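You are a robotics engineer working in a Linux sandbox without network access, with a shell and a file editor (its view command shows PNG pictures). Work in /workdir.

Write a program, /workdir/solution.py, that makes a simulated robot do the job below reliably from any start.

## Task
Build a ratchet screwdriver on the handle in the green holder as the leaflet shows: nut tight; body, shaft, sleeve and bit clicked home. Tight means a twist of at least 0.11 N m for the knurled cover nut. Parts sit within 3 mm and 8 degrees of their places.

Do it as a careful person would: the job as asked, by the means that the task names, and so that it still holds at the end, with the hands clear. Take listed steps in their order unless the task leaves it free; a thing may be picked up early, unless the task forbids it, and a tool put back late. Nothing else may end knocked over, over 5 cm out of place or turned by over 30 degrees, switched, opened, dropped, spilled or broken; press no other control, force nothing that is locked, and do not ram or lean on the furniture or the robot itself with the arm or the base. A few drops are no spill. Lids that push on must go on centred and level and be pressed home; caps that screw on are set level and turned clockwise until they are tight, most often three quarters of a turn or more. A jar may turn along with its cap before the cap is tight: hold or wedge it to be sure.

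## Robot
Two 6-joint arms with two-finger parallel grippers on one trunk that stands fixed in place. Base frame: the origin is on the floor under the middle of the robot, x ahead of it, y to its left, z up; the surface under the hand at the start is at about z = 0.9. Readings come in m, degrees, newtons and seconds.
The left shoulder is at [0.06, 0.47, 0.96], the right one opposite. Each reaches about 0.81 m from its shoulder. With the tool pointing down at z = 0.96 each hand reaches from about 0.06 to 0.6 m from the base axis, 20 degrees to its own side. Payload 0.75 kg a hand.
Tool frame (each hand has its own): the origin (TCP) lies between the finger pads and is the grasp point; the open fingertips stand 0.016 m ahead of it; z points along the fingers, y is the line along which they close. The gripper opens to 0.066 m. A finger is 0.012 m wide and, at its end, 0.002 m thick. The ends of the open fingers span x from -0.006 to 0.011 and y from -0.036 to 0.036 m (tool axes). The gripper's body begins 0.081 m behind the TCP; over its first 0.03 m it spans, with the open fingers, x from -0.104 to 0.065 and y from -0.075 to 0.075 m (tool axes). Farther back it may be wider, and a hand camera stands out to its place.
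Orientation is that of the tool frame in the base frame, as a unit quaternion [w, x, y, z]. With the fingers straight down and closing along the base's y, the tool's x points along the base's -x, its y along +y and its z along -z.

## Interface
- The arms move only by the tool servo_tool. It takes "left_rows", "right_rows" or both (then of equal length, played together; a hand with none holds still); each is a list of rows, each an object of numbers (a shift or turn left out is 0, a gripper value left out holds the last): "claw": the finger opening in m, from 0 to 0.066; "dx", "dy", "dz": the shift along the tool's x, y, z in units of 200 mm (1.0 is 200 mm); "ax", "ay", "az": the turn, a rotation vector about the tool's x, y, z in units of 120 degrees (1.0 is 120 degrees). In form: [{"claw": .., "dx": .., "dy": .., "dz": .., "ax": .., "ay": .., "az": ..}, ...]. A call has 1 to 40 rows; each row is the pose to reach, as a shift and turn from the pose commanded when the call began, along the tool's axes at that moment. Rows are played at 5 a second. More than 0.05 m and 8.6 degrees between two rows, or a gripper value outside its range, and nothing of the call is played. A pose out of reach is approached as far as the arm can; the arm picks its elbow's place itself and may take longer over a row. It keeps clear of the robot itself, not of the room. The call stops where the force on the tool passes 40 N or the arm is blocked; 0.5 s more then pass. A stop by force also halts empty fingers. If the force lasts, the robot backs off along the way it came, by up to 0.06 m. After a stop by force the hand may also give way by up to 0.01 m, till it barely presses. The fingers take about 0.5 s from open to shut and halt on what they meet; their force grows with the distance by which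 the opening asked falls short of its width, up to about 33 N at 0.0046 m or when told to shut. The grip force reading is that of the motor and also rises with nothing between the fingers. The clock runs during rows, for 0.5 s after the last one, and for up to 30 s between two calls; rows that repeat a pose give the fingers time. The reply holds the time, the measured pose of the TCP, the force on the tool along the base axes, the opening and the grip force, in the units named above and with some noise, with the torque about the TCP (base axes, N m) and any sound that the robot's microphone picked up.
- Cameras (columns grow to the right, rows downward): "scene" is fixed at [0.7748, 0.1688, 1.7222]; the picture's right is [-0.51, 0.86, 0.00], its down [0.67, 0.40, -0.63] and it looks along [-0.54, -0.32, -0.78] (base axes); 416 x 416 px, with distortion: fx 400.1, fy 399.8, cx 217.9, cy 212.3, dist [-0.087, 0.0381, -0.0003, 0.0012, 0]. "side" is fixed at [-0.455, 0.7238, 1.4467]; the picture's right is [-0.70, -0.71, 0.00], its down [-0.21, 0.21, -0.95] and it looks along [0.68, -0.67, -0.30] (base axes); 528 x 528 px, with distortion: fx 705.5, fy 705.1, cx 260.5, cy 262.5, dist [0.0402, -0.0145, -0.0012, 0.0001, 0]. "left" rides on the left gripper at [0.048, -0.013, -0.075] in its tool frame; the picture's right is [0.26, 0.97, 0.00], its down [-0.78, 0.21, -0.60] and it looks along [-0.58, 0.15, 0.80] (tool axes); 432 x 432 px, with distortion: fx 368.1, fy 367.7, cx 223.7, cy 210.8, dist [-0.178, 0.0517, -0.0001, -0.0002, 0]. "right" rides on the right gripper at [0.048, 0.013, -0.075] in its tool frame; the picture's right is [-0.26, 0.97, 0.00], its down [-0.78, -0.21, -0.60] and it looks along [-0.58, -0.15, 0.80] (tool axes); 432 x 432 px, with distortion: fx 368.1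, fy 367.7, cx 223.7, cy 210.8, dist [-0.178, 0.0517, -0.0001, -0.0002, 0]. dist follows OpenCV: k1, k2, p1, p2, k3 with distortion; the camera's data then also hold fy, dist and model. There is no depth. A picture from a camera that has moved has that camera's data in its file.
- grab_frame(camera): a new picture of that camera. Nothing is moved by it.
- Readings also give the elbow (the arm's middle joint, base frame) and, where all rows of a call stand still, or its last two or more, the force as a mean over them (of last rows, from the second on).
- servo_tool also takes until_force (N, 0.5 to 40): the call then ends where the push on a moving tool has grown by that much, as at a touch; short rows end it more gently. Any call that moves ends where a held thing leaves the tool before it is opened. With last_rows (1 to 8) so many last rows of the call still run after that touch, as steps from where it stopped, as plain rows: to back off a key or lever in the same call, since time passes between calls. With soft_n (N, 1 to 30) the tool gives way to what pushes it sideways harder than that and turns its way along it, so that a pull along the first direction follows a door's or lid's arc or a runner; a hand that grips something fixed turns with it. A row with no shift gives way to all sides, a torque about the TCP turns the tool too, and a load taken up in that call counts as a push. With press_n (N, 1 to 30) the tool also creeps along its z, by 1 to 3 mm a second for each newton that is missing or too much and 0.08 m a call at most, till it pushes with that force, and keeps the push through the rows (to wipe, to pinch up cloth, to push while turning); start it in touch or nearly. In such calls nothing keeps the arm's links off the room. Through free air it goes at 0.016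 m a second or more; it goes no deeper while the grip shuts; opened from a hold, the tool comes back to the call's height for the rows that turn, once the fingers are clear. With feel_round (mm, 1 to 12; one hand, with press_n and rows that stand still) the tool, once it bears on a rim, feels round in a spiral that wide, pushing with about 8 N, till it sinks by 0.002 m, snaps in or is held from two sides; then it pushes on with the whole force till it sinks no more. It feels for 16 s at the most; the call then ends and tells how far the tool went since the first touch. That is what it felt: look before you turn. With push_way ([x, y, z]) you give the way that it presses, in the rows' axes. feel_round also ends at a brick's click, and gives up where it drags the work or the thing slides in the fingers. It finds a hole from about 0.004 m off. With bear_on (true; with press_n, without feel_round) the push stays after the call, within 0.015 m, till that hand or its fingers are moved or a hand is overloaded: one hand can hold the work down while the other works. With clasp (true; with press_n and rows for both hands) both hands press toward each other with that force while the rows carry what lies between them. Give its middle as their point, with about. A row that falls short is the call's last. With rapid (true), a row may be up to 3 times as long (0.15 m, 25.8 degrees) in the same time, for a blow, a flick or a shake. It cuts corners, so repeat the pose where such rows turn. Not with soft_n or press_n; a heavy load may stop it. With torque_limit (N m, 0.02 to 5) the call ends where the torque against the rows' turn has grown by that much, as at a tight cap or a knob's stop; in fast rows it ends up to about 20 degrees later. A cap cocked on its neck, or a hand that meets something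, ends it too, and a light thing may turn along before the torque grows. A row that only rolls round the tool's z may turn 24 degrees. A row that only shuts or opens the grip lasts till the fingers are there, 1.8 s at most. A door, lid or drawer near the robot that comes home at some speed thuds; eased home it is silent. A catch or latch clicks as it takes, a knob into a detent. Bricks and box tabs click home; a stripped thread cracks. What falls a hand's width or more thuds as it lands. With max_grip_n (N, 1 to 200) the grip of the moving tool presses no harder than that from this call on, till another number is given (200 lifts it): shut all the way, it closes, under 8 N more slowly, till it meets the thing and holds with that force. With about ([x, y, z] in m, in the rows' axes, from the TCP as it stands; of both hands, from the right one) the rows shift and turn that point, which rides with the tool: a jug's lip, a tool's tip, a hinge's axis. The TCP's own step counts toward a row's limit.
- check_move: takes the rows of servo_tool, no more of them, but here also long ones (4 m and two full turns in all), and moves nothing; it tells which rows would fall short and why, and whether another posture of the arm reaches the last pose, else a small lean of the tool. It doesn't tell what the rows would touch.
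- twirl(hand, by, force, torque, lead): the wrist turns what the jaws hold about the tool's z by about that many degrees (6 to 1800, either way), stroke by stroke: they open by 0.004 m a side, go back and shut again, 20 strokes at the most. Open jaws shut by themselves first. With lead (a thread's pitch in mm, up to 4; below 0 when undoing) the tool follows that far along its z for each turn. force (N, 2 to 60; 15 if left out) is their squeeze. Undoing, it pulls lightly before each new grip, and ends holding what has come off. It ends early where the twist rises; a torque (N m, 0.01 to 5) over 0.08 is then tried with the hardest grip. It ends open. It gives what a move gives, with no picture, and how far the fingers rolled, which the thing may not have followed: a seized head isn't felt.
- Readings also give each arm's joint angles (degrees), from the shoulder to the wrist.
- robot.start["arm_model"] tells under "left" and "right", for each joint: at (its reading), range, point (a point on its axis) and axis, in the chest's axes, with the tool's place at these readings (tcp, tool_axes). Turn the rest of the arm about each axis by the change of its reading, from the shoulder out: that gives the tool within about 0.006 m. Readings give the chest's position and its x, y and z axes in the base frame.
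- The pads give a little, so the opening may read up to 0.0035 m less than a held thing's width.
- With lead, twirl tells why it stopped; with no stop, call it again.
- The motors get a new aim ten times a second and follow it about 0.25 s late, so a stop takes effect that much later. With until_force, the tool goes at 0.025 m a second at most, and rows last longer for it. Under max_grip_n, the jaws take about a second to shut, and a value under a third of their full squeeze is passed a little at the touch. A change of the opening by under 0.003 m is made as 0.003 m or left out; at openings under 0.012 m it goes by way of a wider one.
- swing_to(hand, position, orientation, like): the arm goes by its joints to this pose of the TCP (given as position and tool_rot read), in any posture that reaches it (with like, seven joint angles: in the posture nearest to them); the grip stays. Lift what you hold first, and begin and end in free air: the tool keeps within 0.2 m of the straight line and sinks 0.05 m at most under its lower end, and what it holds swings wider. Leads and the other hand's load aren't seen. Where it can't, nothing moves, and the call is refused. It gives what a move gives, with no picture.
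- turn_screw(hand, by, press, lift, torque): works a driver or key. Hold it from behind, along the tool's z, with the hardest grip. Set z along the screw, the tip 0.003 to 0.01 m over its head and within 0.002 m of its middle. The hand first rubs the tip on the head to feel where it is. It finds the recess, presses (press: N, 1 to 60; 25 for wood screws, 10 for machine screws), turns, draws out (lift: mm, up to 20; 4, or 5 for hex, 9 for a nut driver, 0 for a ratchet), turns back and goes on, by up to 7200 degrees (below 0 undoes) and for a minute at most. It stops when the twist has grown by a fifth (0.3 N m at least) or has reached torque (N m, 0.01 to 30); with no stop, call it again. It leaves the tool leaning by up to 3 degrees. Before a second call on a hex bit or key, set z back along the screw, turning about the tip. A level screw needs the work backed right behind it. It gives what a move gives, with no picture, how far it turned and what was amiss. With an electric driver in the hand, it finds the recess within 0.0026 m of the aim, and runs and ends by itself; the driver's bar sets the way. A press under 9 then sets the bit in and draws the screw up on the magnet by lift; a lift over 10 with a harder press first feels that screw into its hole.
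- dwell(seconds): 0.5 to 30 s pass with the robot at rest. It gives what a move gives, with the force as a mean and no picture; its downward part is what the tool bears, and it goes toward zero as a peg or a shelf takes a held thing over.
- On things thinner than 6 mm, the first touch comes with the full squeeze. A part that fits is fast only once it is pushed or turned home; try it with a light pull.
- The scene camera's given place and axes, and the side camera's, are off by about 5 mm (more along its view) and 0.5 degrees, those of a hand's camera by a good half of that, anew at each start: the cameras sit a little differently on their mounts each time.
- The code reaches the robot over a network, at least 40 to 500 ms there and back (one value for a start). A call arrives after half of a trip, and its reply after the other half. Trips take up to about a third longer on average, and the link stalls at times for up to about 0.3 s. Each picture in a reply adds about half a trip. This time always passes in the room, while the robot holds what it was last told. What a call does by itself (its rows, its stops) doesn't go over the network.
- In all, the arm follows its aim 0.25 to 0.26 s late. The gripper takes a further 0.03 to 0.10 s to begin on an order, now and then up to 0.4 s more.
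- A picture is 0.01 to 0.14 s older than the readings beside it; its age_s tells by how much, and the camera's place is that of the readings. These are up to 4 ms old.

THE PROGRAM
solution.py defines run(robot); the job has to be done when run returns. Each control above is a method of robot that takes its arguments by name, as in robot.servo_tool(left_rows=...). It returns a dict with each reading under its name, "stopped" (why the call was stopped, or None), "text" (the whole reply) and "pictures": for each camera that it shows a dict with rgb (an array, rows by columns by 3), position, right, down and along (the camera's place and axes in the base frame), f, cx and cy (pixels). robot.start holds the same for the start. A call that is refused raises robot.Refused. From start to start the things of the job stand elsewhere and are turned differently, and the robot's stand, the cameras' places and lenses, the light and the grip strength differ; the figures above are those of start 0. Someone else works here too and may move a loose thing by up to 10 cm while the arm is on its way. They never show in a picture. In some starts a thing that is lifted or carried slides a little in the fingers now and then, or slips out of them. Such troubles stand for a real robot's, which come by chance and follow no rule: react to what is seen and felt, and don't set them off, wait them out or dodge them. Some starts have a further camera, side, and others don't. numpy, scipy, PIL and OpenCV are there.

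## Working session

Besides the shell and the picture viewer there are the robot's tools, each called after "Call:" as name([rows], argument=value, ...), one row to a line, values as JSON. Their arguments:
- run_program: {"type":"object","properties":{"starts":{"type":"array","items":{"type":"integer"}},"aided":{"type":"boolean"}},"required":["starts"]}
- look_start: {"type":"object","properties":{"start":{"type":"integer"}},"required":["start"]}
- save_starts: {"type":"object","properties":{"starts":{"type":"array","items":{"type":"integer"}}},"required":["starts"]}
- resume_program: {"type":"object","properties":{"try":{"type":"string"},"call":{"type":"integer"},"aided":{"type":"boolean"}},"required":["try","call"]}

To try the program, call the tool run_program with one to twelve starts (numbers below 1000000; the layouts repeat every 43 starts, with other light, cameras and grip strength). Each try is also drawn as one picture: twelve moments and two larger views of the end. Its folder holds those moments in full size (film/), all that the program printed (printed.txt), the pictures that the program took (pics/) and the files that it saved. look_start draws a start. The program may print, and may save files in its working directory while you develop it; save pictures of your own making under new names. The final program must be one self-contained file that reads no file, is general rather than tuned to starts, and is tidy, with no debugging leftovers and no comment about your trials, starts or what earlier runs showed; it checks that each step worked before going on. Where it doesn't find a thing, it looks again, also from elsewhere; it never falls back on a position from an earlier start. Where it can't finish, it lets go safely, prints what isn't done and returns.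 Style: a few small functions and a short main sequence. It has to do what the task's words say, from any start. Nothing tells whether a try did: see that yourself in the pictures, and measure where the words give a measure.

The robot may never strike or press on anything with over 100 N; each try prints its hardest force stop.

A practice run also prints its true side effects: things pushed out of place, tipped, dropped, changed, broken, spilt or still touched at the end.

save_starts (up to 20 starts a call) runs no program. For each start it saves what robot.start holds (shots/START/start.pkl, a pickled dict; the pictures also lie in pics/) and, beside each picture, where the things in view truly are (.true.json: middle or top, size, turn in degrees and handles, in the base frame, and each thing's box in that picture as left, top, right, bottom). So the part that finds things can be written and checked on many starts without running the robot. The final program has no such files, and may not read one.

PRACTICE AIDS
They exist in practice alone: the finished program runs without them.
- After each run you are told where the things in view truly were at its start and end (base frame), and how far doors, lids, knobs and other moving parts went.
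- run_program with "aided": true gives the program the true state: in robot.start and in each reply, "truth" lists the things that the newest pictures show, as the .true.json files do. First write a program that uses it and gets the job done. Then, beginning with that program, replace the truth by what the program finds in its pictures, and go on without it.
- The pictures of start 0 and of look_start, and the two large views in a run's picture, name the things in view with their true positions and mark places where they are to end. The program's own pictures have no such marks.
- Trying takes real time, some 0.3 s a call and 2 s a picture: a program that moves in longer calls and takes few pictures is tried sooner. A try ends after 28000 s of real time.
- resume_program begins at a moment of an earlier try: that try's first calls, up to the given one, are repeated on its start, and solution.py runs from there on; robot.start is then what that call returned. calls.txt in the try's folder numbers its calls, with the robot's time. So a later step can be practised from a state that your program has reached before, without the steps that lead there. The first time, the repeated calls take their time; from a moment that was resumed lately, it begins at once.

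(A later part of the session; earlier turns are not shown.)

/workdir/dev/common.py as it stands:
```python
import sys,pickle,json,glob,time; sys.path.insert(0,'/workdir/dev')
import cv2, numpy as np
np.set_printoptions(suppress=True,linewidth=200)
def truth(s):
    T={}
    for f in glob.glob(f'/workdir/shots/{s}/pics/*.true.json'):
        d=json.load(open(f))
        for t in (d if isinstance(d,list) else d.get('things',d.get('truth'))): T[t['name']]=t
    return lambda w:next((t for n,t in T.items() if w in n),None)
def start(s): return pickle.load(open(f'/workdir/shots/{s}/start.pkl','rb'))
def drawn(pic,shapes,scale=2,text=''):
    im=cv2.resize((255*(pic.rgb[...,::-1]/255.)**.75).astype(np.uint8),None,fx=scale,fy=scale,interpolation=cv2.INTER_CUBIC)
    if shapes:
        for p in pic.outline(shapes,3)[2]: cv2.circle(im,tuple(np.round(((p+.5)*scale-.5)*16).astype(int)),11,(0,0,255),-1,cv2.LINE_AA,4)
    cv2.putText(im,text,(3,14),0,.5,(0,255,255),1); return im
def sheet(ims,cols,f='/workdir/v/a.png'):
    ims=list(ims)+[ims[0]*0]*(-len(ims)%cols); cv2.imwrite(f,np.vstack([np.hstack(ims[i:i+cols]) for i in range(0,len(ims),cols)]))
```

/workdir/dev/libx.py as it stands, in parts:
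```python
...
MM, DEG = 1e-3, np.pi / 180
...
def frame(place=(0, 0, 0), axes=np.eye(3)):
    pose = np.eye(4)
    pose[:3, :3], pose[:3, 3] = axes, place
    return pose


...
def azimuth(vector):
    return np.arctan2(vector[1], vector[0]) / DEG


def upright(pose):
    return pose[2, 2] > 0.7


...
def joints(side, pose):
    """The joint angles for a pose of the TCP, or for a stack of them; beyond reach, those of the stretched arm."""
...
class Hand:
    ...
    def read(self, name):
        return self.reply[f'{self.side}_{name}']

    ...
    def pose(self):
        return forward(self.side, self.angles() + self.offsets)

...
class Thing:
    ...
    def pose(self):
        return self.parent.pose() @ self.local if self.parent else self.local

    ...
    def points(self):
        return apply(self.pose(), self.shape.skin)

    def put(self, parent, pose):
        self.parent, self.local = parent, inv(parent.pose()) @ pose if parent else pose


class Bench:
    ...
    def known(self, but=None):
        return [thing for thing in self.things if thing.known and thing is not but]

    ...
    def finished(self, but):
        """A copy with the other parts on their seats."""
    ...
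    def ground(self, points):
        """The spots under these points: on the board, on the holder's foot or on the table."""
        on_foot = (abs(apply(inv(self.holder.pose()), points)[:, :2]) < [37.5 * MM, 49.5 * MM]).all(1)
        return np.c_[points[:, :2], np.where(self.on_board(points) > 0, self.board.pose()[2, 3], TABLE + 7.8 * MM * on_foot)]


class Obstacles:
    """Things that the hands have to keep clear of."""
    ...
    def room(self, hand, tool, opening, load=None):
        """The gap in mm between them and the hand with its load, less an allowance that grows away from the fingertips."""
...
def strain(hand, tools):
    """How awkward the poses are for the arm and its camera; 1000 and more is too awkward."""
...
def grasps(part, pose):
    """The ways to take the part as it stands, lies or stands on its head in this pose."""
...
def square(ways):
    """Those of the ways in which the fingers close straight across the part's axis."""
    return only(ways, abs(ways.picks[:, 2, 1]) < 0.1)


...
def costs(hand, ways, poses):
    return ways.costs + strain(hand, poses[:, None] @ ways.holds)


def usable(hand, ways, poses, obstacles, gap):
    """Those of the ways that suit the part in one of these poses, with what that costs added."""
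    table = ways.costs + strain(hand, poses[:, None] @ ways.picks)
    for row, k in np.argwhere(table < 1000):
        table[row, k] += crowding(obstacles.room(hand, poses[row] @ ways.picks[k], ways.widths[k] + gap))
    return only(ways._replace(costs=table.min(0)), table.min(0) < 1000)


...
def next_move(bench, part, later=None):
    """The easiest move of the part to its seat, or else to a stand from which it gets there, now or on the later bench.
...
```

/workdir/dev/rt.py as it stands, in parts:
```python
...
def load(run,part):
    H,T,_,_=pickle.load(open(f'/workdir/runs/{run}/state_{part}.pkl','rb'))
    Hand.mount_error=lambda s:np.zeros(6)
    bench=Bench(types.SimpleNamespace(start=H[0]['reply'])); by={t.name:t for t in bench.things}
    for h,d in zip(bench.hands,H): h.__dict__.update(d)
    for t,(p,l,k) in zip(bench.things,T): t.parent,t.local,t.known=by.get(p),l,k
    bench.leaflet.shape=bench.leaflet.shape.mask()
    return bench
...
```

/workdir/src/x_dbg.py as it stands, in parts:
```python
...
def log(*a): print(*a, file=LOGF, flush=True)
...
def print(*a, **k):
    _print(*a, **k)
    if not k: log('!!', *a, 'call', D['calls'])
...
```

```bash
cd /workdir/dev; cat > dg.py <<'E'
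from rt import *
import time
def diag(run):
    b=load(run,'body'); p=b.parts[-1]; pose=p.pose(); pts=p.points()
    print(run,'bit',pose[:3,3].round(3),'az %.0f'%azimuth(pose[:,2]),'low %.1f'%((pts[:,2].min()-b.ground(pts)[:,2].max())/MM))
    p.put(p.parent,frame([0,0,b.ground(pts)[:,2].max()-pts[:,2].min()])@pose); pose=p.pose()
    ob=Obstacles(b.known(but=p))
    for h in b.hands:
        w=usable(h,grasps(p,pose),pose[None],ob,9); sq=square(w); lean=np.round(np.arccos(-(pose@sq.picks)[:,2,2])/DEG*np.sign(-(pose@sq.picks)[:,2,0]))
        print('  ',h.side,len(w.costs),'min %.0f'%w.costs.min(initial=999),'square',len(sq.costs),'min %.0f'%sq.costs.min(initial=999),sorted(set(lean.astype(int).tolist())))
    later=b.finished(p)
    for bb,l in ((later,None),(b,later)):
        t0=time.time(); m=next_move(bb,p,l); print('  ',m.hand and (m.hand.side,round(m.cost),m.target[:3,3].round(3),bool(upright(m.target)),m.width),'%.0fs'%(time.time()-t0),flush=True)
for s in sys.argv[1:]: diag('034_start'+s)
E
(python dg.py 2 8 > /tmp/a.txt & python dg.py 14 11 >/tmp/b.txt; wait); cat /tmp/a.txt /tmp/b.txt | sed 's/np.float64//g'; grep -B3 -A8 "^ found" ../runs/034_start14/log.txt | head -14 | cut -c1-150
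```

```text
034_start2 bit [ 0.479 -0.285  0.903] az 70 low -0.8
   right 16 min 34 square 5 min 34 [-15, -10, 20]
   left 0 min 999 square 0 min 999 []
   ('right', 214, array([ 0.438, -0.105,  0.925]), True, (12.75)) 5s
   ('right', 244, array([ 0.344, -0.156,  0.903]), False, (7.5)) 10s
034_start8 bit [ 0.4   -0.095  0.905] az -29 low 1.5
   right 62 min 28 square 28 min 28 [-40, -35, -30, -25, -20, -15, -10, 10, 15, 20, 25, 30, 35, 40, 45]
   left 17 min 57 square 10 min 57 [-40, -35, 35, 40, 45]
   ('right', 253, array([ 0.342, -0.114,  0.903]), False, (7.5)) 11s
   ('right', 253, array([ 0.342, -0.114,  0.903]), False, (7.5)) 11s
034_start14 bit [ 0.514 -0.097  0.903] az 98 low -0.6
   right 7 min 86 square 0 min 999 []
   left 0 min 999 square 0 min 999 []
   None 10s
   ('right', 330, array([ 0.336, -0.08 ,  0.928]), False, (17.0)) 4s
034_start11 bit [ 0.352 -0.143  0.901] az 119 low -2.0
   right 166 min 24 square 41 min 24 [-40, -35, -30, -25, -20, -15, -10, -5, 0, 5, 10, 15, 20, 25, 30, 35, 40, 45]
   left 25 min 46 square 8 min 46 [30, 35, 40, 45]
   ('left', 139, array([ 0.385, -0.013,  0.925]), True, (7.5)) 5s
   ('left', 140, array([0.385, 0.007, 0.925]), True, (7.5)) 5s
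   look 26 r d0.5 [-0.1 0.1 0.1 0.0 0.0 0.0] 0.65  bit:0.68 [0.3 -1.0 -0.5 1.6 0.9 0.8] T [0.513, -0.087] y-173 t90 z0.9
   look 27 r d0.5 [0.0 0.0 -0.0 0.0 -0.0 0.0] 0.66  bit:0.69 [0.0 -0.0 0.0 0.1 0.1 0.1] T [0.513, -0.087] y-173 t90 z0.9
    among 69 [0.0 -0.0 -0.1 0.2 0.2 0.2] yaw 121
 found [ 0.514 -0.097  0.903] T [0.513, -0.087] y-173 t90 z0.9
 plan none
 plan none
MOUNT body call 26 clock 87.3 real 218
 plan body left cost 83 lean 20 20 w31 to table up [0.398, 0.012, 0.925] [-41, 20, 85, -4, 55, 12] [-55, 30, 65, 4, 65, -11] 26s
   look 28 l d4.0 [0.9 2.9 -0.3 1.2 -0.8 0.5] 0.69  body:0.68 [0.1 -0.0 -0.1 0.8 -0.4 0.4] T [0.446, 0.12] y-97 t0 z0.905
   look 29 l d0.8 [0.3 0.3 0.0 -0.1 0.0 0.0] 0.69  body:0.68 [0.1 0.1 0.0 -0.0 -0.1 0.1] T [0.446, 0.12] y-97 t0 z0.905
   look 30 l d0.8 [0.5 -0.0 -0.2 -0.1 0.0 -0.1] 0.75  body:0.76 [0.1 -0.0 0.0 -0.2 -0.1 -0.0] T [0.446, 0.12] y-97 t0 z0.905
  picked F[1.0, -0.4, -2.4] w29.6
--
   look 141 r d4.0 [0.2 -1.4 -2.0 -0.0 -0.4 -0.0] 0.70  bit:0.59 [0.4 0.1 1.0 -0.2 1.1 0.9] T [0.513, -0.087] y-173 t90 z0.9
```

```bash
cd /workdir/dev; cat > dg2.py <<'E'
from rt import *
b=load('034_start14','bit'); p=b.parts[-1]; pose=p.pose(); pts=p.points()
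p.put(p.parent,frame([0,0,b.ground(pts)[:,2].max()-pts[:,2].min()])@pose); pose=p.pose()
h=b.right; ob=Obstacles(b.known(but=p)); w=grasps(p,pose); T=pose@w.picks; st=strain(h,T)
each={t.name:Obstacles([t]) for t in b.known(but=p)}
for k in np.argsort(st+w.costs)[:60]:
    t=T[k]; rooms={n:o.room(h,t,w.widths[k]+9) for n,o in each.items()}; n=min(rooms,key=rooms.get)
    if rooms[n]>-12: print('w%.0f'%w.widths[k],'c%.0f'%w.costs[k],'st%.0f'%st[k],'lean %.0f'%(np.arccos(-t[2,2])/DEG*np.sign(-t[2,0])),'head %.0f'%azimuth(-t[:,0]),(joints('right',t)/DEG).round(),n,'%.1f'%rooms[n])
print('lengthwise')
for k in np.argsort(st+w.costs):
    t=T[k]
    if w.widths[k]==25 and w.costs[k]==30 and st[k]<1000:
        rooms={n:o.room(h,t,w.widths[k]+9) for n,o in each.items()}; n=min(rooms,key=rooms.get)
        print('w%.0f'%w.widths[k],'c%.0f'%w.costs[k],'st%.0f'%st[k],'lean %.0f'%(np.arccos(-t[2,2])/DEG*np.sign(-t[2,0])),'head %.0f'%azimuth(-t[:,0]),(joints('right',t)/DEG).round(),n,'%.1f'%rooms[n])
E
python dg2.py; sed -n '/cost 268/,$p' ../runs/034_start14/log.txt | cut -c1-170 | head -12
```

```text
w8 c15 st10 lean 18 head 100 [ 41.  39.  61.   0.  63. -59.] sleeve -9.2
w8 c15 st14 lean 16 head 99 [ 42.  41.  56.  -5.  68. -55.] board -1.3
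w8 c15 st20 lean -16 head -81 [ 42.  40.  58.  -4.  67. 124.] sleeve -2.1
w8 c15 st20 lean 15 head 98 [ 44.  44.  51.  -9.  73. -52.] board -0.9
w8 c25 st12 lean 18 head 100 [ 41.  39.  59.   0.  63. -58.] sleeve -5.5
w8 c15 st24 lean 15 head -82 [ 43.  43.  53.  -9.  72. 127.] board -0.9
w8 c25 st15 lean 16 head 99 [ 43.  42.  55.  -5.  69. -54.] board -1.3
w8 c25 st18 lean -18 head -80 [ 41.  38.  61.   1.  62. 121.] sleeve -10.8
w25 c30 st13 lean 25 head 8 [ 46.  38.  64. -18.  59.  44.] board -1.1
w8 c15 st29 lean 16 head -84 [ 45.  46.  47. -13.  78. 129.] board -1.3
w25 c30 st16 lean 20 head 8 [ 44.  41.  57. -13.  66.  40.] board -1.1
w8 c25 st21 lean -16 head -81 [ 42.  41.  57.  -5.  67. 125.] board -1.0
w8 c25 st22 lean 15 head 98 [ 44.  45.  49.  -9.  74. -52.] board -0.9
w25 c30 st17 lean 30 head 8 [ 47.  35.  70. -23.  53.  49.] board -1.0
w8 c25 st26 lean 15 head -82 [ 44.  44.  51.  -9.  73. 128.] board -0.9
w8 c15 st36 lean -16 head 96 [ 45.  47.  44. -13.  80. -50.] board -1.0
w25 c30 st21 lean -25 head -172 [  46.   37.   67.  -18.   58. -135.] board -0.9
lengthwise
w25 c30 st13 lean 25 head 8 [ 46.  38.  64. -18.  59.  44.] board -1.1
w25 c30 st16 lean 20 head 8 [ 44.  41.  57. -13.  66.  40.] board -1.1
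w25 c30 st17 lean 30 head 8 [ 47.  35.  70. -23.  53.  49.] board -1.0
w25 c30 st21 lean -25 head -172 [  46.   37.   67.  -18.   58. -135.] board -0.9
w25 c30 st22 lean 15 head 8 [43. 44. 50. -9. 74. 37.] board -1.0
w25 c30 st23 lean 35 head 8 [ 48.  33.  75. -30.  47.  56.] board -0.9
w25 c30 st23 lean -30 head -172 [  47.   34.   72.  -24.   52. -129.] board -2.2
w25 c30 st24 lean -35 head -172 [  48.   33.   77.  -31.   46. -123.] board -14.2
w25 c30 st24 lean -20 head -172 [  45.   39.   60.  -13.   65. -139.] board -0.8
w25 c30 st28 lean 40 head 8 [ 49.  32.  80. -39.  43.  64.] board -3.8
w25 c30 st30 lean -15 head -172 [  44.   43.   53.   -9.   72. -142.] board -0.7
w25 c30 st34 lean 45 head 8 [ 50.  31.  84. -49.  39.  74.] board -12.1
w25 c30 st44 lean -40 head -172 [  49.   31.   82.  -40.   42. -114.] board -20.6
w25 c30 st46 lean -10 head -172 [  43.   47.   44.   -6.   80. -145.] board -0.5
w25 c30 st50 lean 10 head 8 [42. 49. 40. -6. 83. 35.] leaflet -8.5
w25 c30 st54 lean 50 head 8 [ 51.  30.  88. -60.  37.  85.] board -19.0
 plan bit right cost 268 lean -25 68 w17 to table up [0.358, -0.027, 0.926] [48, 42, 57, -23, 70, -77] [78, 43, 71, -67, 88, 114] 21s
   look 149 r d4.0 [0.1 0.9 -1.8 -0.2 0.7 -0.1] 0.66  bit:0.64 [0.2 -0.1 0.0 0.0 -0.2 -1.2] T [0.513, -0.087] y-173 t90 z0.9
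   look 150 r d0.9 [0.1 0.1 0.5 0.0 0.0 0.0] 0.59  bit:0.55 [-0.1 -0.0 -0.0 0.0 -0.1 0.1] T [0.513, -0.087] y-173 t90 z0.9
   look 151 r d0.7 [-0.3 0.1 0.1 0.0 0.0 0.0] 0.51  bit:0.48 [0.1 -0.0 -0.0 0.0 -0.0 0.0] T [0.513, -0.087] y-173 t90 z0.9
!! the fingers have missed the bit call 679
 recover [None, None] [0.0, 10.7]
MOUNT bit call 682 clock 1589.1 real 1310
 find bit
   look 152 r d4.0 [0.2 0.1 0.4 0.1 0.1 -0.0] 0.68  bit:0.52 [0.5 -0.1 0.4 -0.7 0.3 4.4] T [0.514, -0.088] y-167 t90 z0.9
   look 153 r d0.5 [0.0 0.0 -0.0 0.0 0.0 0.0] 0.69  bit:0.52 [0.0 0.0 0.0 -0.0 0.0 0.1] T [0.514, -0.088] y-167 t90 z0.9
    among 52 [0.0 -0.0 0.1 -0.1 0.1 0.2] yaw 174
 found [ 0.513 -0.097  0.906] T [0.514, -0.088] y-167 t90 z0.9
```

```bash
cd /workdir/runs; sed -n '/^MOUNT shaft/,$p' 034_start3/log.txt | grep -v "among" | cut -c1-165 | awk 'NR<=44'; echo ...;  sed -n '/^MOUNT shaft/,$p' 034_start3/log.txt | grep -E "^ plan|^!!|^ found|release|picked|<" | cut -c1-165 | tail -22
```

```text
MOUNT shaft call 540 clock 1129.6 real 941
 plan shaft right cost 47 lean 35 35 w11 to gear up [0.377, -0.165, 1.041] [59, 40, 56, 1, 49, -1] [39, -6, 99, 14, 55, -25] 0s
   look 112 r d4.0 [1.7 0.9 0.3 0.1 -0.0 -0.1] 0.78  shaft:0.65 [0.0 0.0 0.0 0.2 -0.2 0.0] T [0.392, 0.086] y-90 t0 z0.913
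   look 113 r d1.0 [-0.4 -0.7 -0.2 -0.0 0.0 0.0] 0.74  shaft:0.69 [0.0 0.2 0.0 -0.1 0.1 -0.0] T [0.392, 0.086] y-90 t0 z0.913
   look 114 r d1.2 [-1.3 -0.7 0.2 -0.1 0.1 0.1] 0.65  shaft:0.65 [0.1 0.1 -0.0 -0.1 0.1 0.0] T [0.392, 0.086] y-90 t0 z0.913
  picked F[1.8, 4.2, 0.1] w6.5
   look 115 r d4.0 [0.1 0.2 -0.7 -0.1 0.2 -0.1] 0.73 gear:0.59 shaft:0.54 [-1.6 -0.2 -0.3 0.1 -0.8 -0.1] T [0.371, -0.17] y-119 t1 z1.076
   look 116 r d0.7 [0.1 0.5 0.1 0.1 -0.0 0.0] 0.69/0.70 gear:0.44 shaft:0.53 [-0.0 -0.1 -0.0 -0.1 0.1 -0.3] T [0.371, -0.17] y-119 t1 z1.058
     enter [1.6 1.5 0.1 -0.8 -0.0 0.2] F[1.5, 0.9, 3.2] w6.5 15
     sink [2.0 2.2 9.3 1.2 -1.2 -0.3] F[2.8, 2.0, 8.0] w6.5 3
   look 117 r d0.7 [-0.3 0.3 -0.2 0.0 0.0 0.1] 0.71/0.72 gear:0.28 shaft:0.59 [0.0 -0.0 0.0 0.1 0.1 -0.0] T [0.373, -0.169] y-119 t0 z1.051
   look 118 r d1.1 [0.6 0.9 -0.1 0.1 -0.1 0.0] 0.70/0.69 gear:0.32 shaft:0.56 [-0.1 -0.0 0.2 0.0 -0.3 -0.0] T [0.373, -0.169] y-119 t2 z1.069
   look 119 r d0.7 [-0.1 0.1 -0.1 -0.0 0.1 0.0] 0.70/0.70 gear:0.38 shaft:0.55 [-0.1 -0.0 0.1 -0.0 -0.1 -0.0] T [0.371, -0.171] y-119 t2 z1.06
     enter [2.0 1.6 -0.5 -0.1 0.2 0.2] F[0.1, -0.2, 1.9] w6.5 19
     sink [1.3 2.4 8.6 1.2 -1.0 -0.2] F[0.6, -0.1, 6.4] w6.5 3
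   look 120 r d0.8 [-0.0 0.2 0.1 -0.0 -0.0 -0.0] 0.72/0.72 gear:0.33 shaft:0.59 [0.0 -0.0 0.0 -0.0 0.1 -0.1] T [0.373, -0.168] y-119 t1 z1.051
   look 121 r d1.1 [0.2 0.2 -0.1 -0.1 0.0 -0.0] 0.70/0.70 gear:0.38 shaft:0.52 [-0.0 -0.1 0.1 -0.0 0.1 -0.3] T [0.372, -0.169] y-118 t3 z1.07
   look 122 r d1.2 [-0.5 0.4 0.1 0.0 0.1 -0.0] 0.70/0.70 gear:0.32 shaft:0.47 [-0.1 -0.0 0.1 -0.0 -0.1 -0.1] T [0.372, -0.169] y-112 t3 z1.057
   look 123 r d0.5 [0.0 0.0 0.0 -0.0 -0.0 0.0] 0.72/0.70 gear:0.38 shaft:0.53 [-0.1 -0.0 0.2 -0.4 -0.3 -0.6] T [0.372, -0.169] y-112 t3 z1.057
     enter [0.2 -0.2 -2.0 -0.2 0.5 0.2] F[2.5, 2.5, 0.4] w6.5 4
     sink [0.9 1.9 6.4 1.1 -1.1 0.1] F[3.1, 1.7, 8.4] w6.3 3
   look 124 r d0.9 [0.1 -0.1 0.3 0.0 -0.0 0.0] 0.68/0.68 gear:0.26 shaft:0.51 [0.5 -0.1 -0.3 0.1 0.6 0.0] T [0.372, -0.17] y-113 t5 z1.053
   look 125 r d1.5 [-0.5 0.5 -0.3 0.0 0.0 -0.0] 0.71/0.71 gear:0.39 shaft:0.57 [0.2 -0.0 -0.3 0.0 0.4 -0.1] T [0.37, -0.171] y-119 t5 z1.075
   look 126 r d1.4 [0.2 0.1 0.2 0.0 -0.0 0.1] 0.70/0.70 gear:0.41 shaft:0.54 [0.0 -0.0 -0.1 0.1 0.1 0.1] T [0.373, -0.171] y-125 t5 z1.06
     enter [1.3 0.4 -2.5 -0.3 1.4 -0.1] F[2.8, 1.9, 2.2] w6.3 4
     sink [1.2 1.6 6.6 1.1 -1.0 0.1] F[0.5, 0.5, 8.2] w6.3 3
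   look 127 r d0.8 [0.2 -0.6 0.3 -0.1 -0.1 -0.0] 0.69/0.70 gear:0.31 shaft:0.54 [0.2 -0.0 -0.2 0.1 0.3 0.0] T [0.372, -0.169] y-124 t4 z1.053
   look 128 r d1.6 [-0.1 0.4 -0.1 -0.0 0.1 0.2] 0.72/0.72 gear:0.41 shaft:0.60 [0.1 -0.0 -0.3 0.1 0.3 0.2] T [0.372, -0.17] y-118 t5 z1.073
   look 129 r d1.9 [-0.8 0.9 0.1 0.1 0.1 -0.1] 0.73/0.73 gear:0.32 shaft:0.54 [0.0 -0.0 -0.1 -0.0 -0.0 -0.1] T [0.372, -0.171] y-106 t5 z1.058
     enter [0.2 0.5 -2.2 -0.6 0.8 0.2] F[1.5, 1.0, 0.1] w6.3 1
     sink [1.8 1.6 6.9 1.2 -1.2 -0.0] F[2.2, 1.7, 6.1] w6.1 3
   look 130 r d0.9 [-0.3 -0.1 0.1 -0.1 -0.0 0.1] 0.73/0.73 gear:0.30 shaft:0.58 [0.2 0.0 0.1 -0.1 0.1 -0.0] T [0.373, -0.17] y-106 t4 z1.053
   look 131 r d2.1 [0.5 0.6 0.0 0.0 0.0 0.1] 0.71/0.71 gear:0.41 shaft:0.57 [0.1 0.1 -0.2 0.3 0.4 0.6] T [0.372, -0.17] y-118 t6 z1.072
   look 132 r d2.1 [0.3 -0.5 0.1 -0.0 -0.1 0.0] 0.71/0.71 gear:0.42 shaft:0.56 [0.1 0.0 -0.1 0.1 0.1 0.1] T [0.372, -0.171] y-129 t5 z1.061
     enter [0.4 0.0 -2.0 -0.7 1.1 -0.2] F[0.7, 1.4, 0.8] w6.1 4
     sink [2.3 2.1 7.0 1.1 -1.1 0.1] F[4.8, 2.0, 10.3] w6.1 3
   look 133 r d0.8 [-0.2 -0.4 0.1 0.1 -0.1 -0.0] 0.68/0.69 gear:0.39 shaft:0.49 [0.2 -0.0 -0.2 0.1 0.4 0.0] T [0.373, -0.168] y-129 t4 z1.053
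   look 134 r d2.5 [0.9 0.9 0.2 -0.1 0.1 0.3] 0.74/0.74 gear:0.43 shaft:0.64 [0.1 0.0 -0.3 0.4 0.3 0.4] T [0.374, -0.169] y-117 t6 z1.073
   look 135 r d2.7 [-0.9 0.9 -0.1 -0.1 0.3 -0.2] 0.73/0.74 gear:0.31 shaft:0.62 [0.1 -0.0 -0.3 -0.1 0.2 -0.1] T [0.372, -0.169] y-99 t5 z1.06
     enter [0.5 0.2 -1.6 -0.4 -0.3 0.3] F[2.4, 1.6, 1.8] w6.1 2
     sink [1.7 2.2 7.5 1.1 -1.2 -0.2] F[-0.3, 0.8, 8.5] w6.1 3
   look 136 r d1.0 [-0.6 -0.2 -0.2 0.0 -0.0 0.0] 0.72/0.72 gear:0.34 shaft:0.58 [0.1 0.0 -0.0 -0.0 0.0 0.1] T [0.373, -0.169] y-99 t4 z1.053
   look 137 r d2.6 [0.9 1.1 -0.1 -0.1 0.2 0.2] 0.72/0.73 gear:0.41 shaft:0.62 [0.1 0.0 -0.3 0.1 0.6 0.0] T [0.373, -0.169] y-117 t6 z1.072
   look 138 r d3.0 [1.2 -0.8 0.3 0.0 -0.1 0.1] 0.68/0.69 gear:0.39 shaft:0.56 [0.1 -0.0 -0.0 0.1 0.2 0.0] T [0.374, -0.171] y-135 t4 z1.06
...
  picked F[1.8, 4.2, 0.1] w6.5
!! the shaft does not go in call 731
  release [1.1 1.0 1.2 0.5 -0.4 0.1] F[2.5, 2.2, -0.6] w6.1
 found [ 0.342 -0.009  0.918] T [0.338, -0.016] y-115 t12 z0.918
 plan shaft right cost 7 lean 13 18 w11 to gear up [0.376, -0.158, 1.041] [59, 30, 66, -3, 71, 16] [45, 4, 82, -1, 76, 1] 0s
  picked F[2.3, 2.9, 0.0] w6.5
  release [1.1 0.8 4.7 -2.8 3.2 -4.5] F[3.4, 2.2, 4.2] w6.6
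     < 864  heard: thud
!! the shaft is not where it was call 866
 found [ 0.46  -0.201  0.906] T [0.46, -0.171] y178 t90 z0.899
 plan none
!! the hands find no way to take the shaft to its place call 876
 found [ 0.46  -0.201  0.906] T [0.46, -0.171] y178 t90 z0.899
 plan none
!! the hands find no way to take the shaft to its place call 881
 found [ 0.46  -0.201  0.906] T [0.46, -0.171] y178 t90 z0.899
 plan none
!! the hands find no way to take the shaft to its place call 886
 found [ 0.46  -0.201  0.906] T [0.46, -0.171] y178 t90 z0.899
 plan none
!! the hands find no way to take the shaft to its place call 891
!! Not done: shaft, magnet, sleeve, bit call 891
```

```bash
cd /workdir/runs; for d in 034_start*; do echo $d $(grep -E "^DONE (body|gear|shaft|sleeve|bit)" $d/log.txt | sed -E 's/DONE ([a-z]+) yaw (-?[0-9]+) T .* y(-?[0-9]+) t.*/\1 \2 \3/' | awk '{d=($2-$3-90+3630)%60-30; printf "%s %d(%d) ",$1,d,$3}'); done; sed -n '/^MOUNT gear/,/^DONE gear/p' 034_start3/log.txt | cut -c1-170;  sed -n '/^MOUNT shaft/,/^DONE shaft/p' 034_start9/log.txt | grep -E "^ plan|^!!|^ found|release|picked|<|sink" | cut -c1-165 | head -40
```

```text
034_start0 body 0(-90) gear 1(-92) shaft -2(-89) sleeve 9(-102)
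034_start1 body 0(-90) gear -1(-89) shaft -1(-88) sleeve 0(-90) bit 8(80)
034_start10 body -1(-90) gear -1(-89) shaft 0(-90) sleeve 1(-91) bit 1(30)
034_start11 body 0(-89) gear -2(-147) shaft 0(-90) sleeve -1(-89)
034_start12 body 1(-90) gear 3(-153) shaft -2(-88) sleeve 1(-151)
034_start14 body 0(-90) gear 1(-91) shaft -2(-89) sleeve 0(-91)
034_start2 body 0(-90) gear -6(-84) shaft 0(-90) sleeve 0(-90)
034_start3 body 0(-90) gear -3(-88)
034_start5 body 1(-90) gear 0(-90) shaft 3(-94) sleeve 3(-94) bit -13(163)
034_start6 body 0(-90) gear -2(-88) shaft 1(-91) sleeve 0(-90)
034_start8 body 0(-90) gear 1(-93) shaft -1(-91) sleeve 1(-93)
034_start9 body -1(-90) gear 0(-151) shaft -7(156) sleeve -1(-91) bit -22(75)
MOUNT gear call 317 clock 670.9 real 655
 plan gear left cost 63 lean 10 10 w11 to table up [0.332, 0.006, 0.925] [-44, 18, 87, 0, 65, 1] [-59, 31, 64, -1, 75, 6] 10s
   look 74 l d3.6 [-0.2 -1.0 -0.3 0.2 0.2 0.2] 0.70  gear:0.67 [0.4 -0.1 0.0 -0.0 -0.6 0.0] T [0.392, 0.136] y-90 t0 z0.916
   look 75 l d0.9 [0.0 0.0 0.0 0.0 0.1 0.0] 0.72  gear:0.71 [0.1 -0.0 0.0 -0.1 -0.1 0.0] T [0.392, 0.136] y-90 t0 z0.916
   look 76 l d0.7 [-0.1 0.0 -0.1 -0.0 0.0 0.0] 0.68  gear:0.68 [0.1 -0.0 0.0 -0.0 -0.0 0.0] T [0.392, 0.136] y-90 t0 z0.916
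  picked F[1.5, -1.6, 0.5] w9.9
   look 77 l d3.8 [1.0 0.0 0.2 -0.2 -0.0 0.0] 0.62 board:0.88 gear:0.69 [-0.4 0.2 -0.3 -0.3 -0.7 0.1] T [0.328, 0.001] y-110 t1 z0.943
   look 78 l d0.6 [-0.3 0.0 0.1 0.1 0.0 -0.0] 0.63 board:0.88 gear:0.71 [-0.0 0.0 0.0 -0.1 -0.1 0.0] T [0.327, 0.001] y-110 t1 z0.934
  release [-0.2 0.8 0.7 1.0 0.1 0.2] F[-2.6, 3.6, 0.4] w9.9
 plan gear right cost 8 lean 15 15 w11 to body up [0.377, -0.165, 1.022] [61, 29, 67, -2, 68, 6] [40, 7, 82, 9, 78, -35] 1s
   look 79 r d4.0 [0.3 -0.4 -0.1 0.3 -0.0 -0.0] 0.68  gear:0.71 [0.2 0.5 0.1 -0.2 0.1 0.0] T [0.327, 0.002] y-110 t0 z0.925
   look 80 r d0.7 [0.2 -0.3 -0.3 -0.1 0.1 -0.0] 0.69  gear:0.69 [0.0 0.1 0.0 0.1 -0.1 -0.0] T [0.327, 0.002] y-110 t0 z0.925
   look 81 r d0.7 [-0.5 0.0 0.4 -0.0 0.0 0.0] 0.69  gear:0.69 [0.1 0.0 0.0 0.1 -0.1 -0.0] T [0.327, 0.002] y-110 t0 z0.925
  picked F[-1.4, -1.4, -0.3] w9.9
   look 82 r d4.0 [0.1 -0.3 0.4 -0.2 0.3 -0.3] 0.64/0.65 body:0.65 gear:0.65 [-0.3 -0.1 -0.3 0.3 -0.6 0.0] T [0.375, -0.17] y-90 t1 z1.052
   look 83 r d0.7 [-0.1 0.1 -0.2 -0.0 -0.0 -0.0] 0.66/0.67 body:0.70 gear:0.65 [0.1 -0.0 -0.1 0.1 0.1 0.0] T [0.374, -0.17] y-91 t1 z1.041
     enter [0.3 0.5 -1.6 -0.8 1.0 0.1] F[1.5, -0.3, -0.6] w9.9 9
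     sink [1.3 0.6 -0.3 -0.1 -0.1 -0.3] F[3.8, 3.0, 2.7] w9.9 2
   look 84 r d0.8 [-0.4 0.3 0.1 0.1 -0.1 0.1] 0.65/0.66 body:0.68 gear:0.57 [0.2 0.0 0.1 0.0 0.5 0.2] T [0.374, -0.169] y-91 t1 z1.026
  release [0.3 0.2 3.6 -0.1 -0.3 0.0] F[3.8, 3.0, 2.7] w9.9
   look 85 r d0.8 [0.3 -0.1 0.4 -0.1 0.0 -0.1] 0.65/0.66  gear:0.63 [0.0 -0.1 0.1 -0.0 -0.1 0.1] T [0.373, -0.17] y-88 t0 z1.022
DONE gear yaw -1 T [0.373, -0.17] y-88 t0 z1.022
 plan shaft right cost 51 lean 35 35 w11 to gear up [0.421, -0.224, 1.041] [53, 42, 53, -1, 51, 2] [26, -5, 98, 21, 58, -39] 0s
  picked F[-5.3, -7.3, -3.6] w6.4
     sink [1.9 2.6 8.5 0.9 -1.3 0.1] F[1.2, 0.7, 7.1] w6.4 3
     sink [1.9 3.5 9.6 1.2 -1.2 -0.0] F[3.0, 1.2, 6.9] w6.4 3
     sink [2.6 1.7 8.4 1.0 -1.3 -0.2] F[0.8, 0.6, 4.6] w6.4 3
     sink [1.9 2.6 9.5 1.1 -1.1 0.0] F[3.7, 2.3, 9.0] w6.4 3
     sink [1.6 3.2 10.0 1.1 -1.1 -0.0] F[3.2, 1.8, 9.4] w6.4 3
     sink [1.7 2.3 10.2 1.0 -1.2 -0.0] F[1.8, 0.9, 6.9] w6.4 3
     sink [3.4 2.4 9.6 0.9 -1.1 -0.4] F[4.0, 0.7, 9.1] w6.4 3
     sink [2.5 2.5 10.1 1.1 -1.2 0.1] F[3.3, 1.9, 9.0] w6.2 3
     sink [1.7 3.8 5.7 1.4 -0.9 -0.3] F[3.6, 1.7, 10.6] w6.4 6
     sink [2.0 2.2 8.4 1.1 -1.1 -0.2] F[0.9, 2.0, 6.8] w6.4 3
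     sink [-0.0 3.7 6.2 1.4 -0.8 -0.1] F[1.4, 0.3, 8.1] w6.4 6
!! the shaft does not go in call 759
     sink [1.8 -0.3 0.3 -0.3 -0.2 0.2] F[2.1, 1.6, 1.6] w6.4 1
  release [1.4 -0.4 2.3 -0.2 0.0 0.3] F[2.1, 1.6, 1.6] w6.4
 found [ 0.388 -0.035  0.919] T [0.388, -0.039] y173 t11 z0.918
 plan shaft right cost 4 lean 15 10 w11 to gear up [0.423, -0.223, 1.041] [48, 31, 64, 11, 73, -3] [35, 10, 73, -1, 87, 6] 1s
  picked F[4.2, 4.8, 1.7] w6.4
     sink [3.8 1.9 3.5 0.9 -1.4 -0.2] F[8.6, 4.2, 11.1] w6.4 9
     sink [3.0 1.9 8.7 0.9 -1.4 0.1] F[4.1, 2.9, 9.7] w6.4 3
     sink [3.5 1.3 8.4 0.9 -1.4 0.1] F[1.1, 0.9, 8.4] w6.4 3
     sink [1.3 0.9 8.0 1.1 -1.4 0.1] F[-1.1, -0.8, 7.4] w6.4 3
     sink [2.0 1.4 8.9 0.9 -1.3 -0.0] F[1.3, 1.6, 8.3] w6.4 3
     sink [2.3 2.0 8.5 0.9 -1.4 0.1] F[2.5, 2.7, 8.8] w6.4 3
     sink [2.8 1.8 8.7 1.0 -1.6 -0.0] F[2.6, 2.1, 9.1] w6.4 3
     sink [2.9 1.7 8.1 0.8 -1.5 0.1] F[2.5, 2.9, 10.7] w6.4 3
     sink [2.7 2.3 8.5 1.1 -1.3 -0.0] F[3.0, 2.7, 10.1] w6.4 3
     sink [3.0 1.8 8.0 0.9 -1.4 0.1] F[-0.3, 0.8, 9.1] w6.4 3
     sink [2.4 1.0 8.8 0.8 -1.3 -0.0] F[3.0, 2.0, 10.6] w6.4 3
!! the shaft does not go in call 1006
     sink [3.0 1.6 0.3 0.5 -0.5 0.2] F[1.4, 1.6, 0.5] w6.4 3
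  release [3.0 1.4 2.7 0.3 -0.3 0.2] F[1.4, 1.6, 0.5] w6.4
 found [ 0.39  -0.028  0.919] T [0.389, -0.033] y172 t11 z0.918
 plan shaft right cost 11 lean 14 19 w11 to gear up [0.428, -0.22, 1.041] [51, 33, 62, 5, 72, -1] [35, 4, 82, -2, 74, 7] 0s
  picked F[-2.5, -2.6, -1.9] w6.4
     sink [2.1 0.7 8.4 0.9 -1.2 0.1] F[4.2, 2.6, 11.5] w6.4 3
     sink [3.0 1.1 8.9 0.8 -1.5 -0.0] F[2.7, 1.0, 9.7] w6.4 3
     sink [2.0 0.3 -0.2 0.1 -0.2 -0.2] F[2.6, 1.9, 1.3] w6.4 1
  release [2.1 0.7 3.6 0.0 -0.8 5.8] F[2.6, 1.9, 1.3] w6.4
```

```bash
cd /workdir; python - <<'E'
import cv2,numpy as np,glob
fs=['runs/034_start3/115shaft.jpg','runs/034_start3/116shaft.jpg','runs/034_start3/117shaft.jpg']
import re
for s in (9,5):
    L=open(f'runs/034_start{s}/log.txt').read(); L=L[L.index('MOUNT shaft'):]; L=L[L.index('gear:')-200:]
    n=[int(x) for x in re.findall(r'look (\d+) r.*gear:',L)[:3]]
    fs+=[f'runs/034_start{s}/{k:03d}shaft.jpg' for k in n]
ims=[cv2.resize(cv2.imread(f)[0:420,220:640],None,fx=1.4,fy=1.4,interpolation=cv2.INTER_CUBIC) for f in fs]
cv2.imwrite('v/a.png',np.vstack([np.hstack(ims[k:k+3]) for k in (0,3,6)])); print(fs)
E
```

```text
['runs/034_start3/115shaft.jpg', 'runs/034_start3/116shaft.jpg', 'runs/034_start3/117shaft.jpg', 'runs/034_start9/124shaft.jpg', 'runs/034_start9/125shaft.jpg', 'runs/034_start9/126shaft.jpg', 'runs/034_start5/116shaft.jpg', 'runs/034_start5/117shaft.jpg', 'runs/034_start5/118shaft.jpg']
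```

View /workdir/v/a.png

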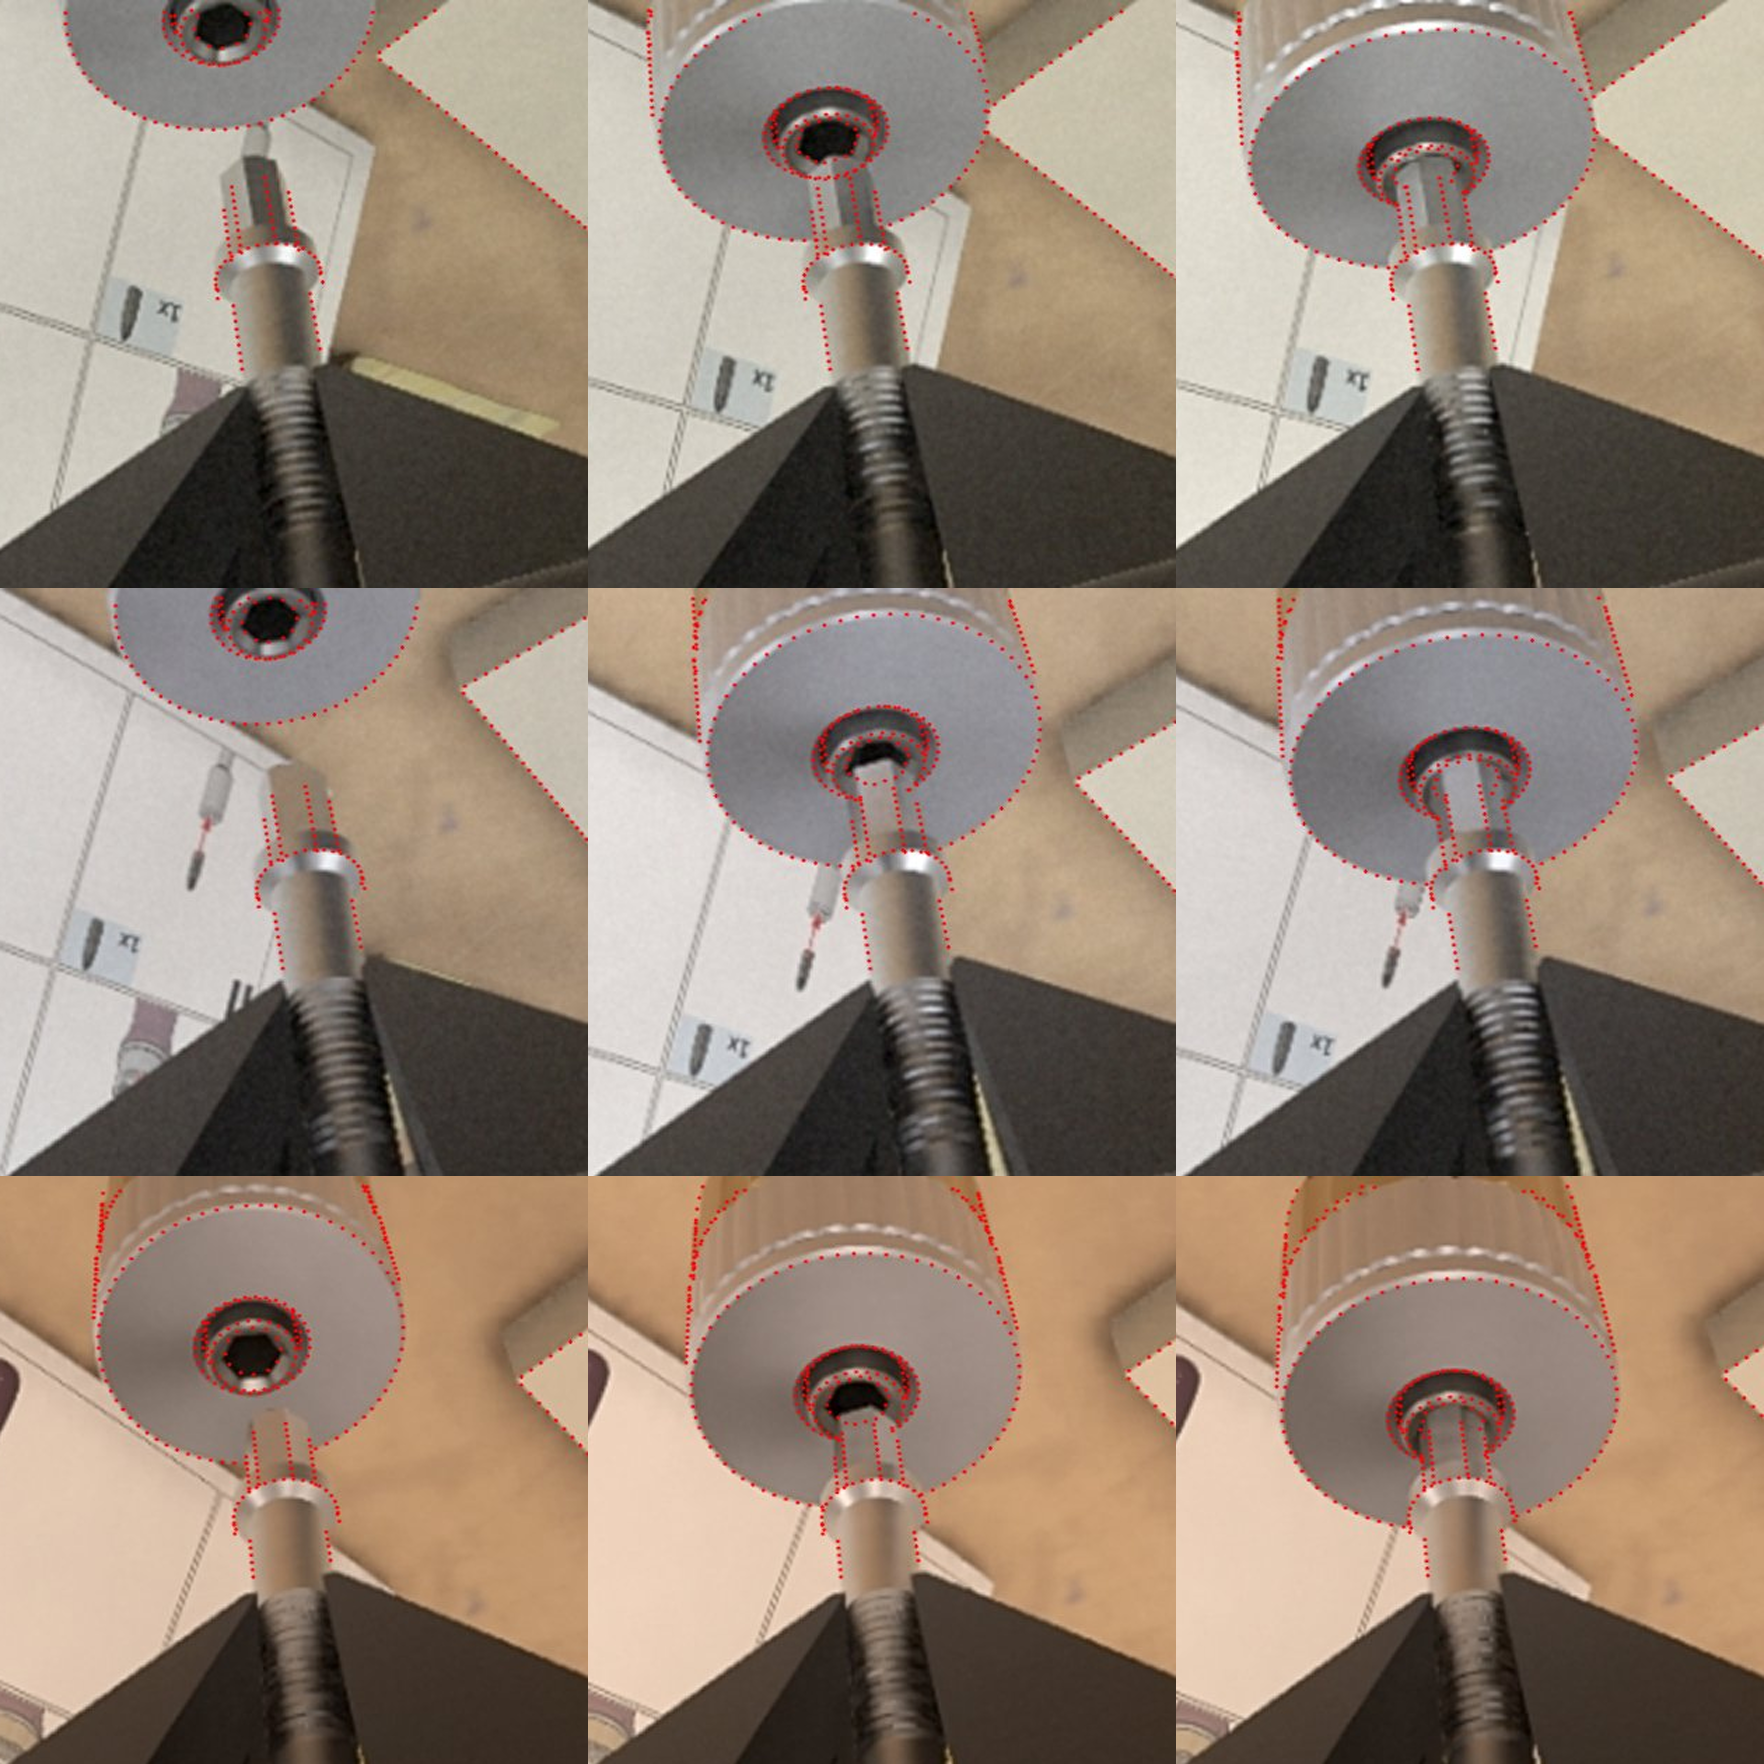

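```bash
cd /workdir/dev; for d in ../runs/034_start*; do echo $d $(sed -n '/^MOUNT shaft/,/^DONE shaft/p' $d/log.txt | grep -E "^ plan|shaft:" | sed -E 's/.*(lean [-0-9]+ [-0-9]+).* to ([a-z]+).*/| \1 \2/; s/.* y(-?[0-9]+) t([0-9]+) .*/\1(\2)/' | head -16); done; python - <<'E'
from rt import *
b=load('034_start3','shaft'); p=b.parts[7]; print(azimuth(p.pose()[:,0]), azimuth(b.parts[4].pose()[:,0]))
m=next_move(b,p); print(azimuth(m.target[:,0]), azimuth(-(p.pose()@m.pick)[:,0]), azimuth(-(m.target@m.hold)[:,0]))
E
```

```text
../runs/034_start0 | lean 35 35 gear -90(0) -90(0) -90(0) -91(1) -90(1) -90(1) -87(0) -87(0) -87(0) -89(0)
../runs/034_start1 | lean 35 35 gear -74(0) -74(0) -74(0) -89(1) -88(1) -88(1) -88(0) -88(0) -88(0) -88(0)
../runs/034_start10 | lean 10 10 board -90(0) -90(0) -90(0) -91(1) -90(1) -90(1) | lean 30 29 gear -90(0) -90(0) -90(0) -89(1) -89(1) -89(1) -90(0) -90(0)
../runs/034_start11 | lean 35 35 gear -90(0) -90(0) -90(0) -90(1) -91(1) -91(2) -91(2) -91(0) -91(0) -91(0) -90(0)
../runs/034_start12 | lean 35 35 gear -102(0) -102(0) -102(0) -90(1) -92(1) -89(3) -89(3) -88(2) -88(2) -88(0) -88(0) -88(0) -88(0)
../runs/034_start14 | lean 25 24 gear -97(0) -97(0) -97(0) -90(1) -89(1) -89(2) -89(2) -89(0) -89(0) -89(0) -89(0)
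../runs/034_start2 | lean 25 25 gear -83(0) -83(0) -83(0) -89(0) -90(1) -90(1) -90(0) -90(0) -90(0) -90(0)
../runs/034_start3 | lean 35 35 gear -90(0) -90(0) -90(0) -119(1) -119(1) -119(0) -119(2) -119(2) -119(1) -118(3) -112(3) -112(3) -113(5) -119(5) -125(5)
../runs/034_start5 | lean 10 10 board -92(0) -92(0) -92(0) -92(1) -91(1) -91(1) | lean 25 25 gear -91(0) -91(0) -91(0) -90(1) -90(2) -91(1) -90(1) -91(1)
../runs/034_start6 | lean 35 35 gear -94(0) -94(0) -94(0) -91(1) -91(0) -91(0) -91(0) -91(0) -91(0) -91(0)
../runs/034_start8 | lean 25 25 board -87(0) -87(0) -87(0) -87(0) -86(1) -86(2) | lean 25 25 gear -86(0) -86(0) -86(0) -91(1) -92(0) -92(0) -92(0) -92(0)
../runs/034_start9 | lean 35 35 gear -97(0) -97(0) -97(0) -92(1) -94(2) -94(4) -93(4) -93(3) -93(3) -92(6) -86(4) -86(6) -92(5) -98(5) -97(4)
-0.2493826588836499 -0.9342439209332346
-0.9342439209332346 59.7506173411163 59.02705968743171
```

```bash
cd /workdir/dev; cat yw.py | head -30; cd ..; python - <<'E'
import pickle,cv2,numpy as np,re
out=[]
for run,n,box in (('034_start3',114,(150,0,310,260)),('034_start3',115,(150,20,310,280)),('034_start9',124,(150,20,310,280))):
    S={s[0]:s for s in pickle.load(open(f'runs/{run}/shots.pkl','rb'))}
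    im=S[n][2]['rgb'][box[1]:box[3],box[0]:box[2],::-1]
    out.append(cv2.resize((255*(im/255.)**.7).astype(np.uint8),None,fx=4,fy=4,interpolation=cv2.INTER_CUBIC))
cv2.imwrite('v/a.png',np.hstack(out))
E
```

```text
from rt import *
def setup(run,st,n):
    S={e[0]:e for e in pickle.load(open(f'/workdir/runs/{run}/shots.pkl','rb'))}
    b=load(run,st); _,side,data,old,mnt,w=S[n]; h=b.right if side=='right' else b.left
    h.angles=lambda:joints(side,old); h.offsets=np.zeros(6); h.checked=h.angles()+.2; h.width=lambda:w
    return b,h,Picture(data)
if __name__=='__main__':
  for run,st,name,ns in (('031_start7','bit','sleeve',(113,114,115,116)),('031_start7','collar','gear',(68,)),('031_start7','bush','body',(24,))):
    for n in ns:
        b,h,pic=setup(run,st,n); part=[p for p in b.parts if p.name==name][0]; b.parts[-1].known=False
        look(b,h,part,{part:SEATED},pic); h.checked=h.angles(); start_=part.local; out=[]
        for yaw in range(-30,30,5) if name!='body' else range(-90,90,15):
            part.local=start_@spin(z=yaw); m=look(b,h,part,{part:SEATED*[.3,.3,.1,.3,.3,2]},pic)
            out.append('%.0f:%.3f'%(azimuth(part.pose()[:,0]),m[part]))
        print(name,n,*out)
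```

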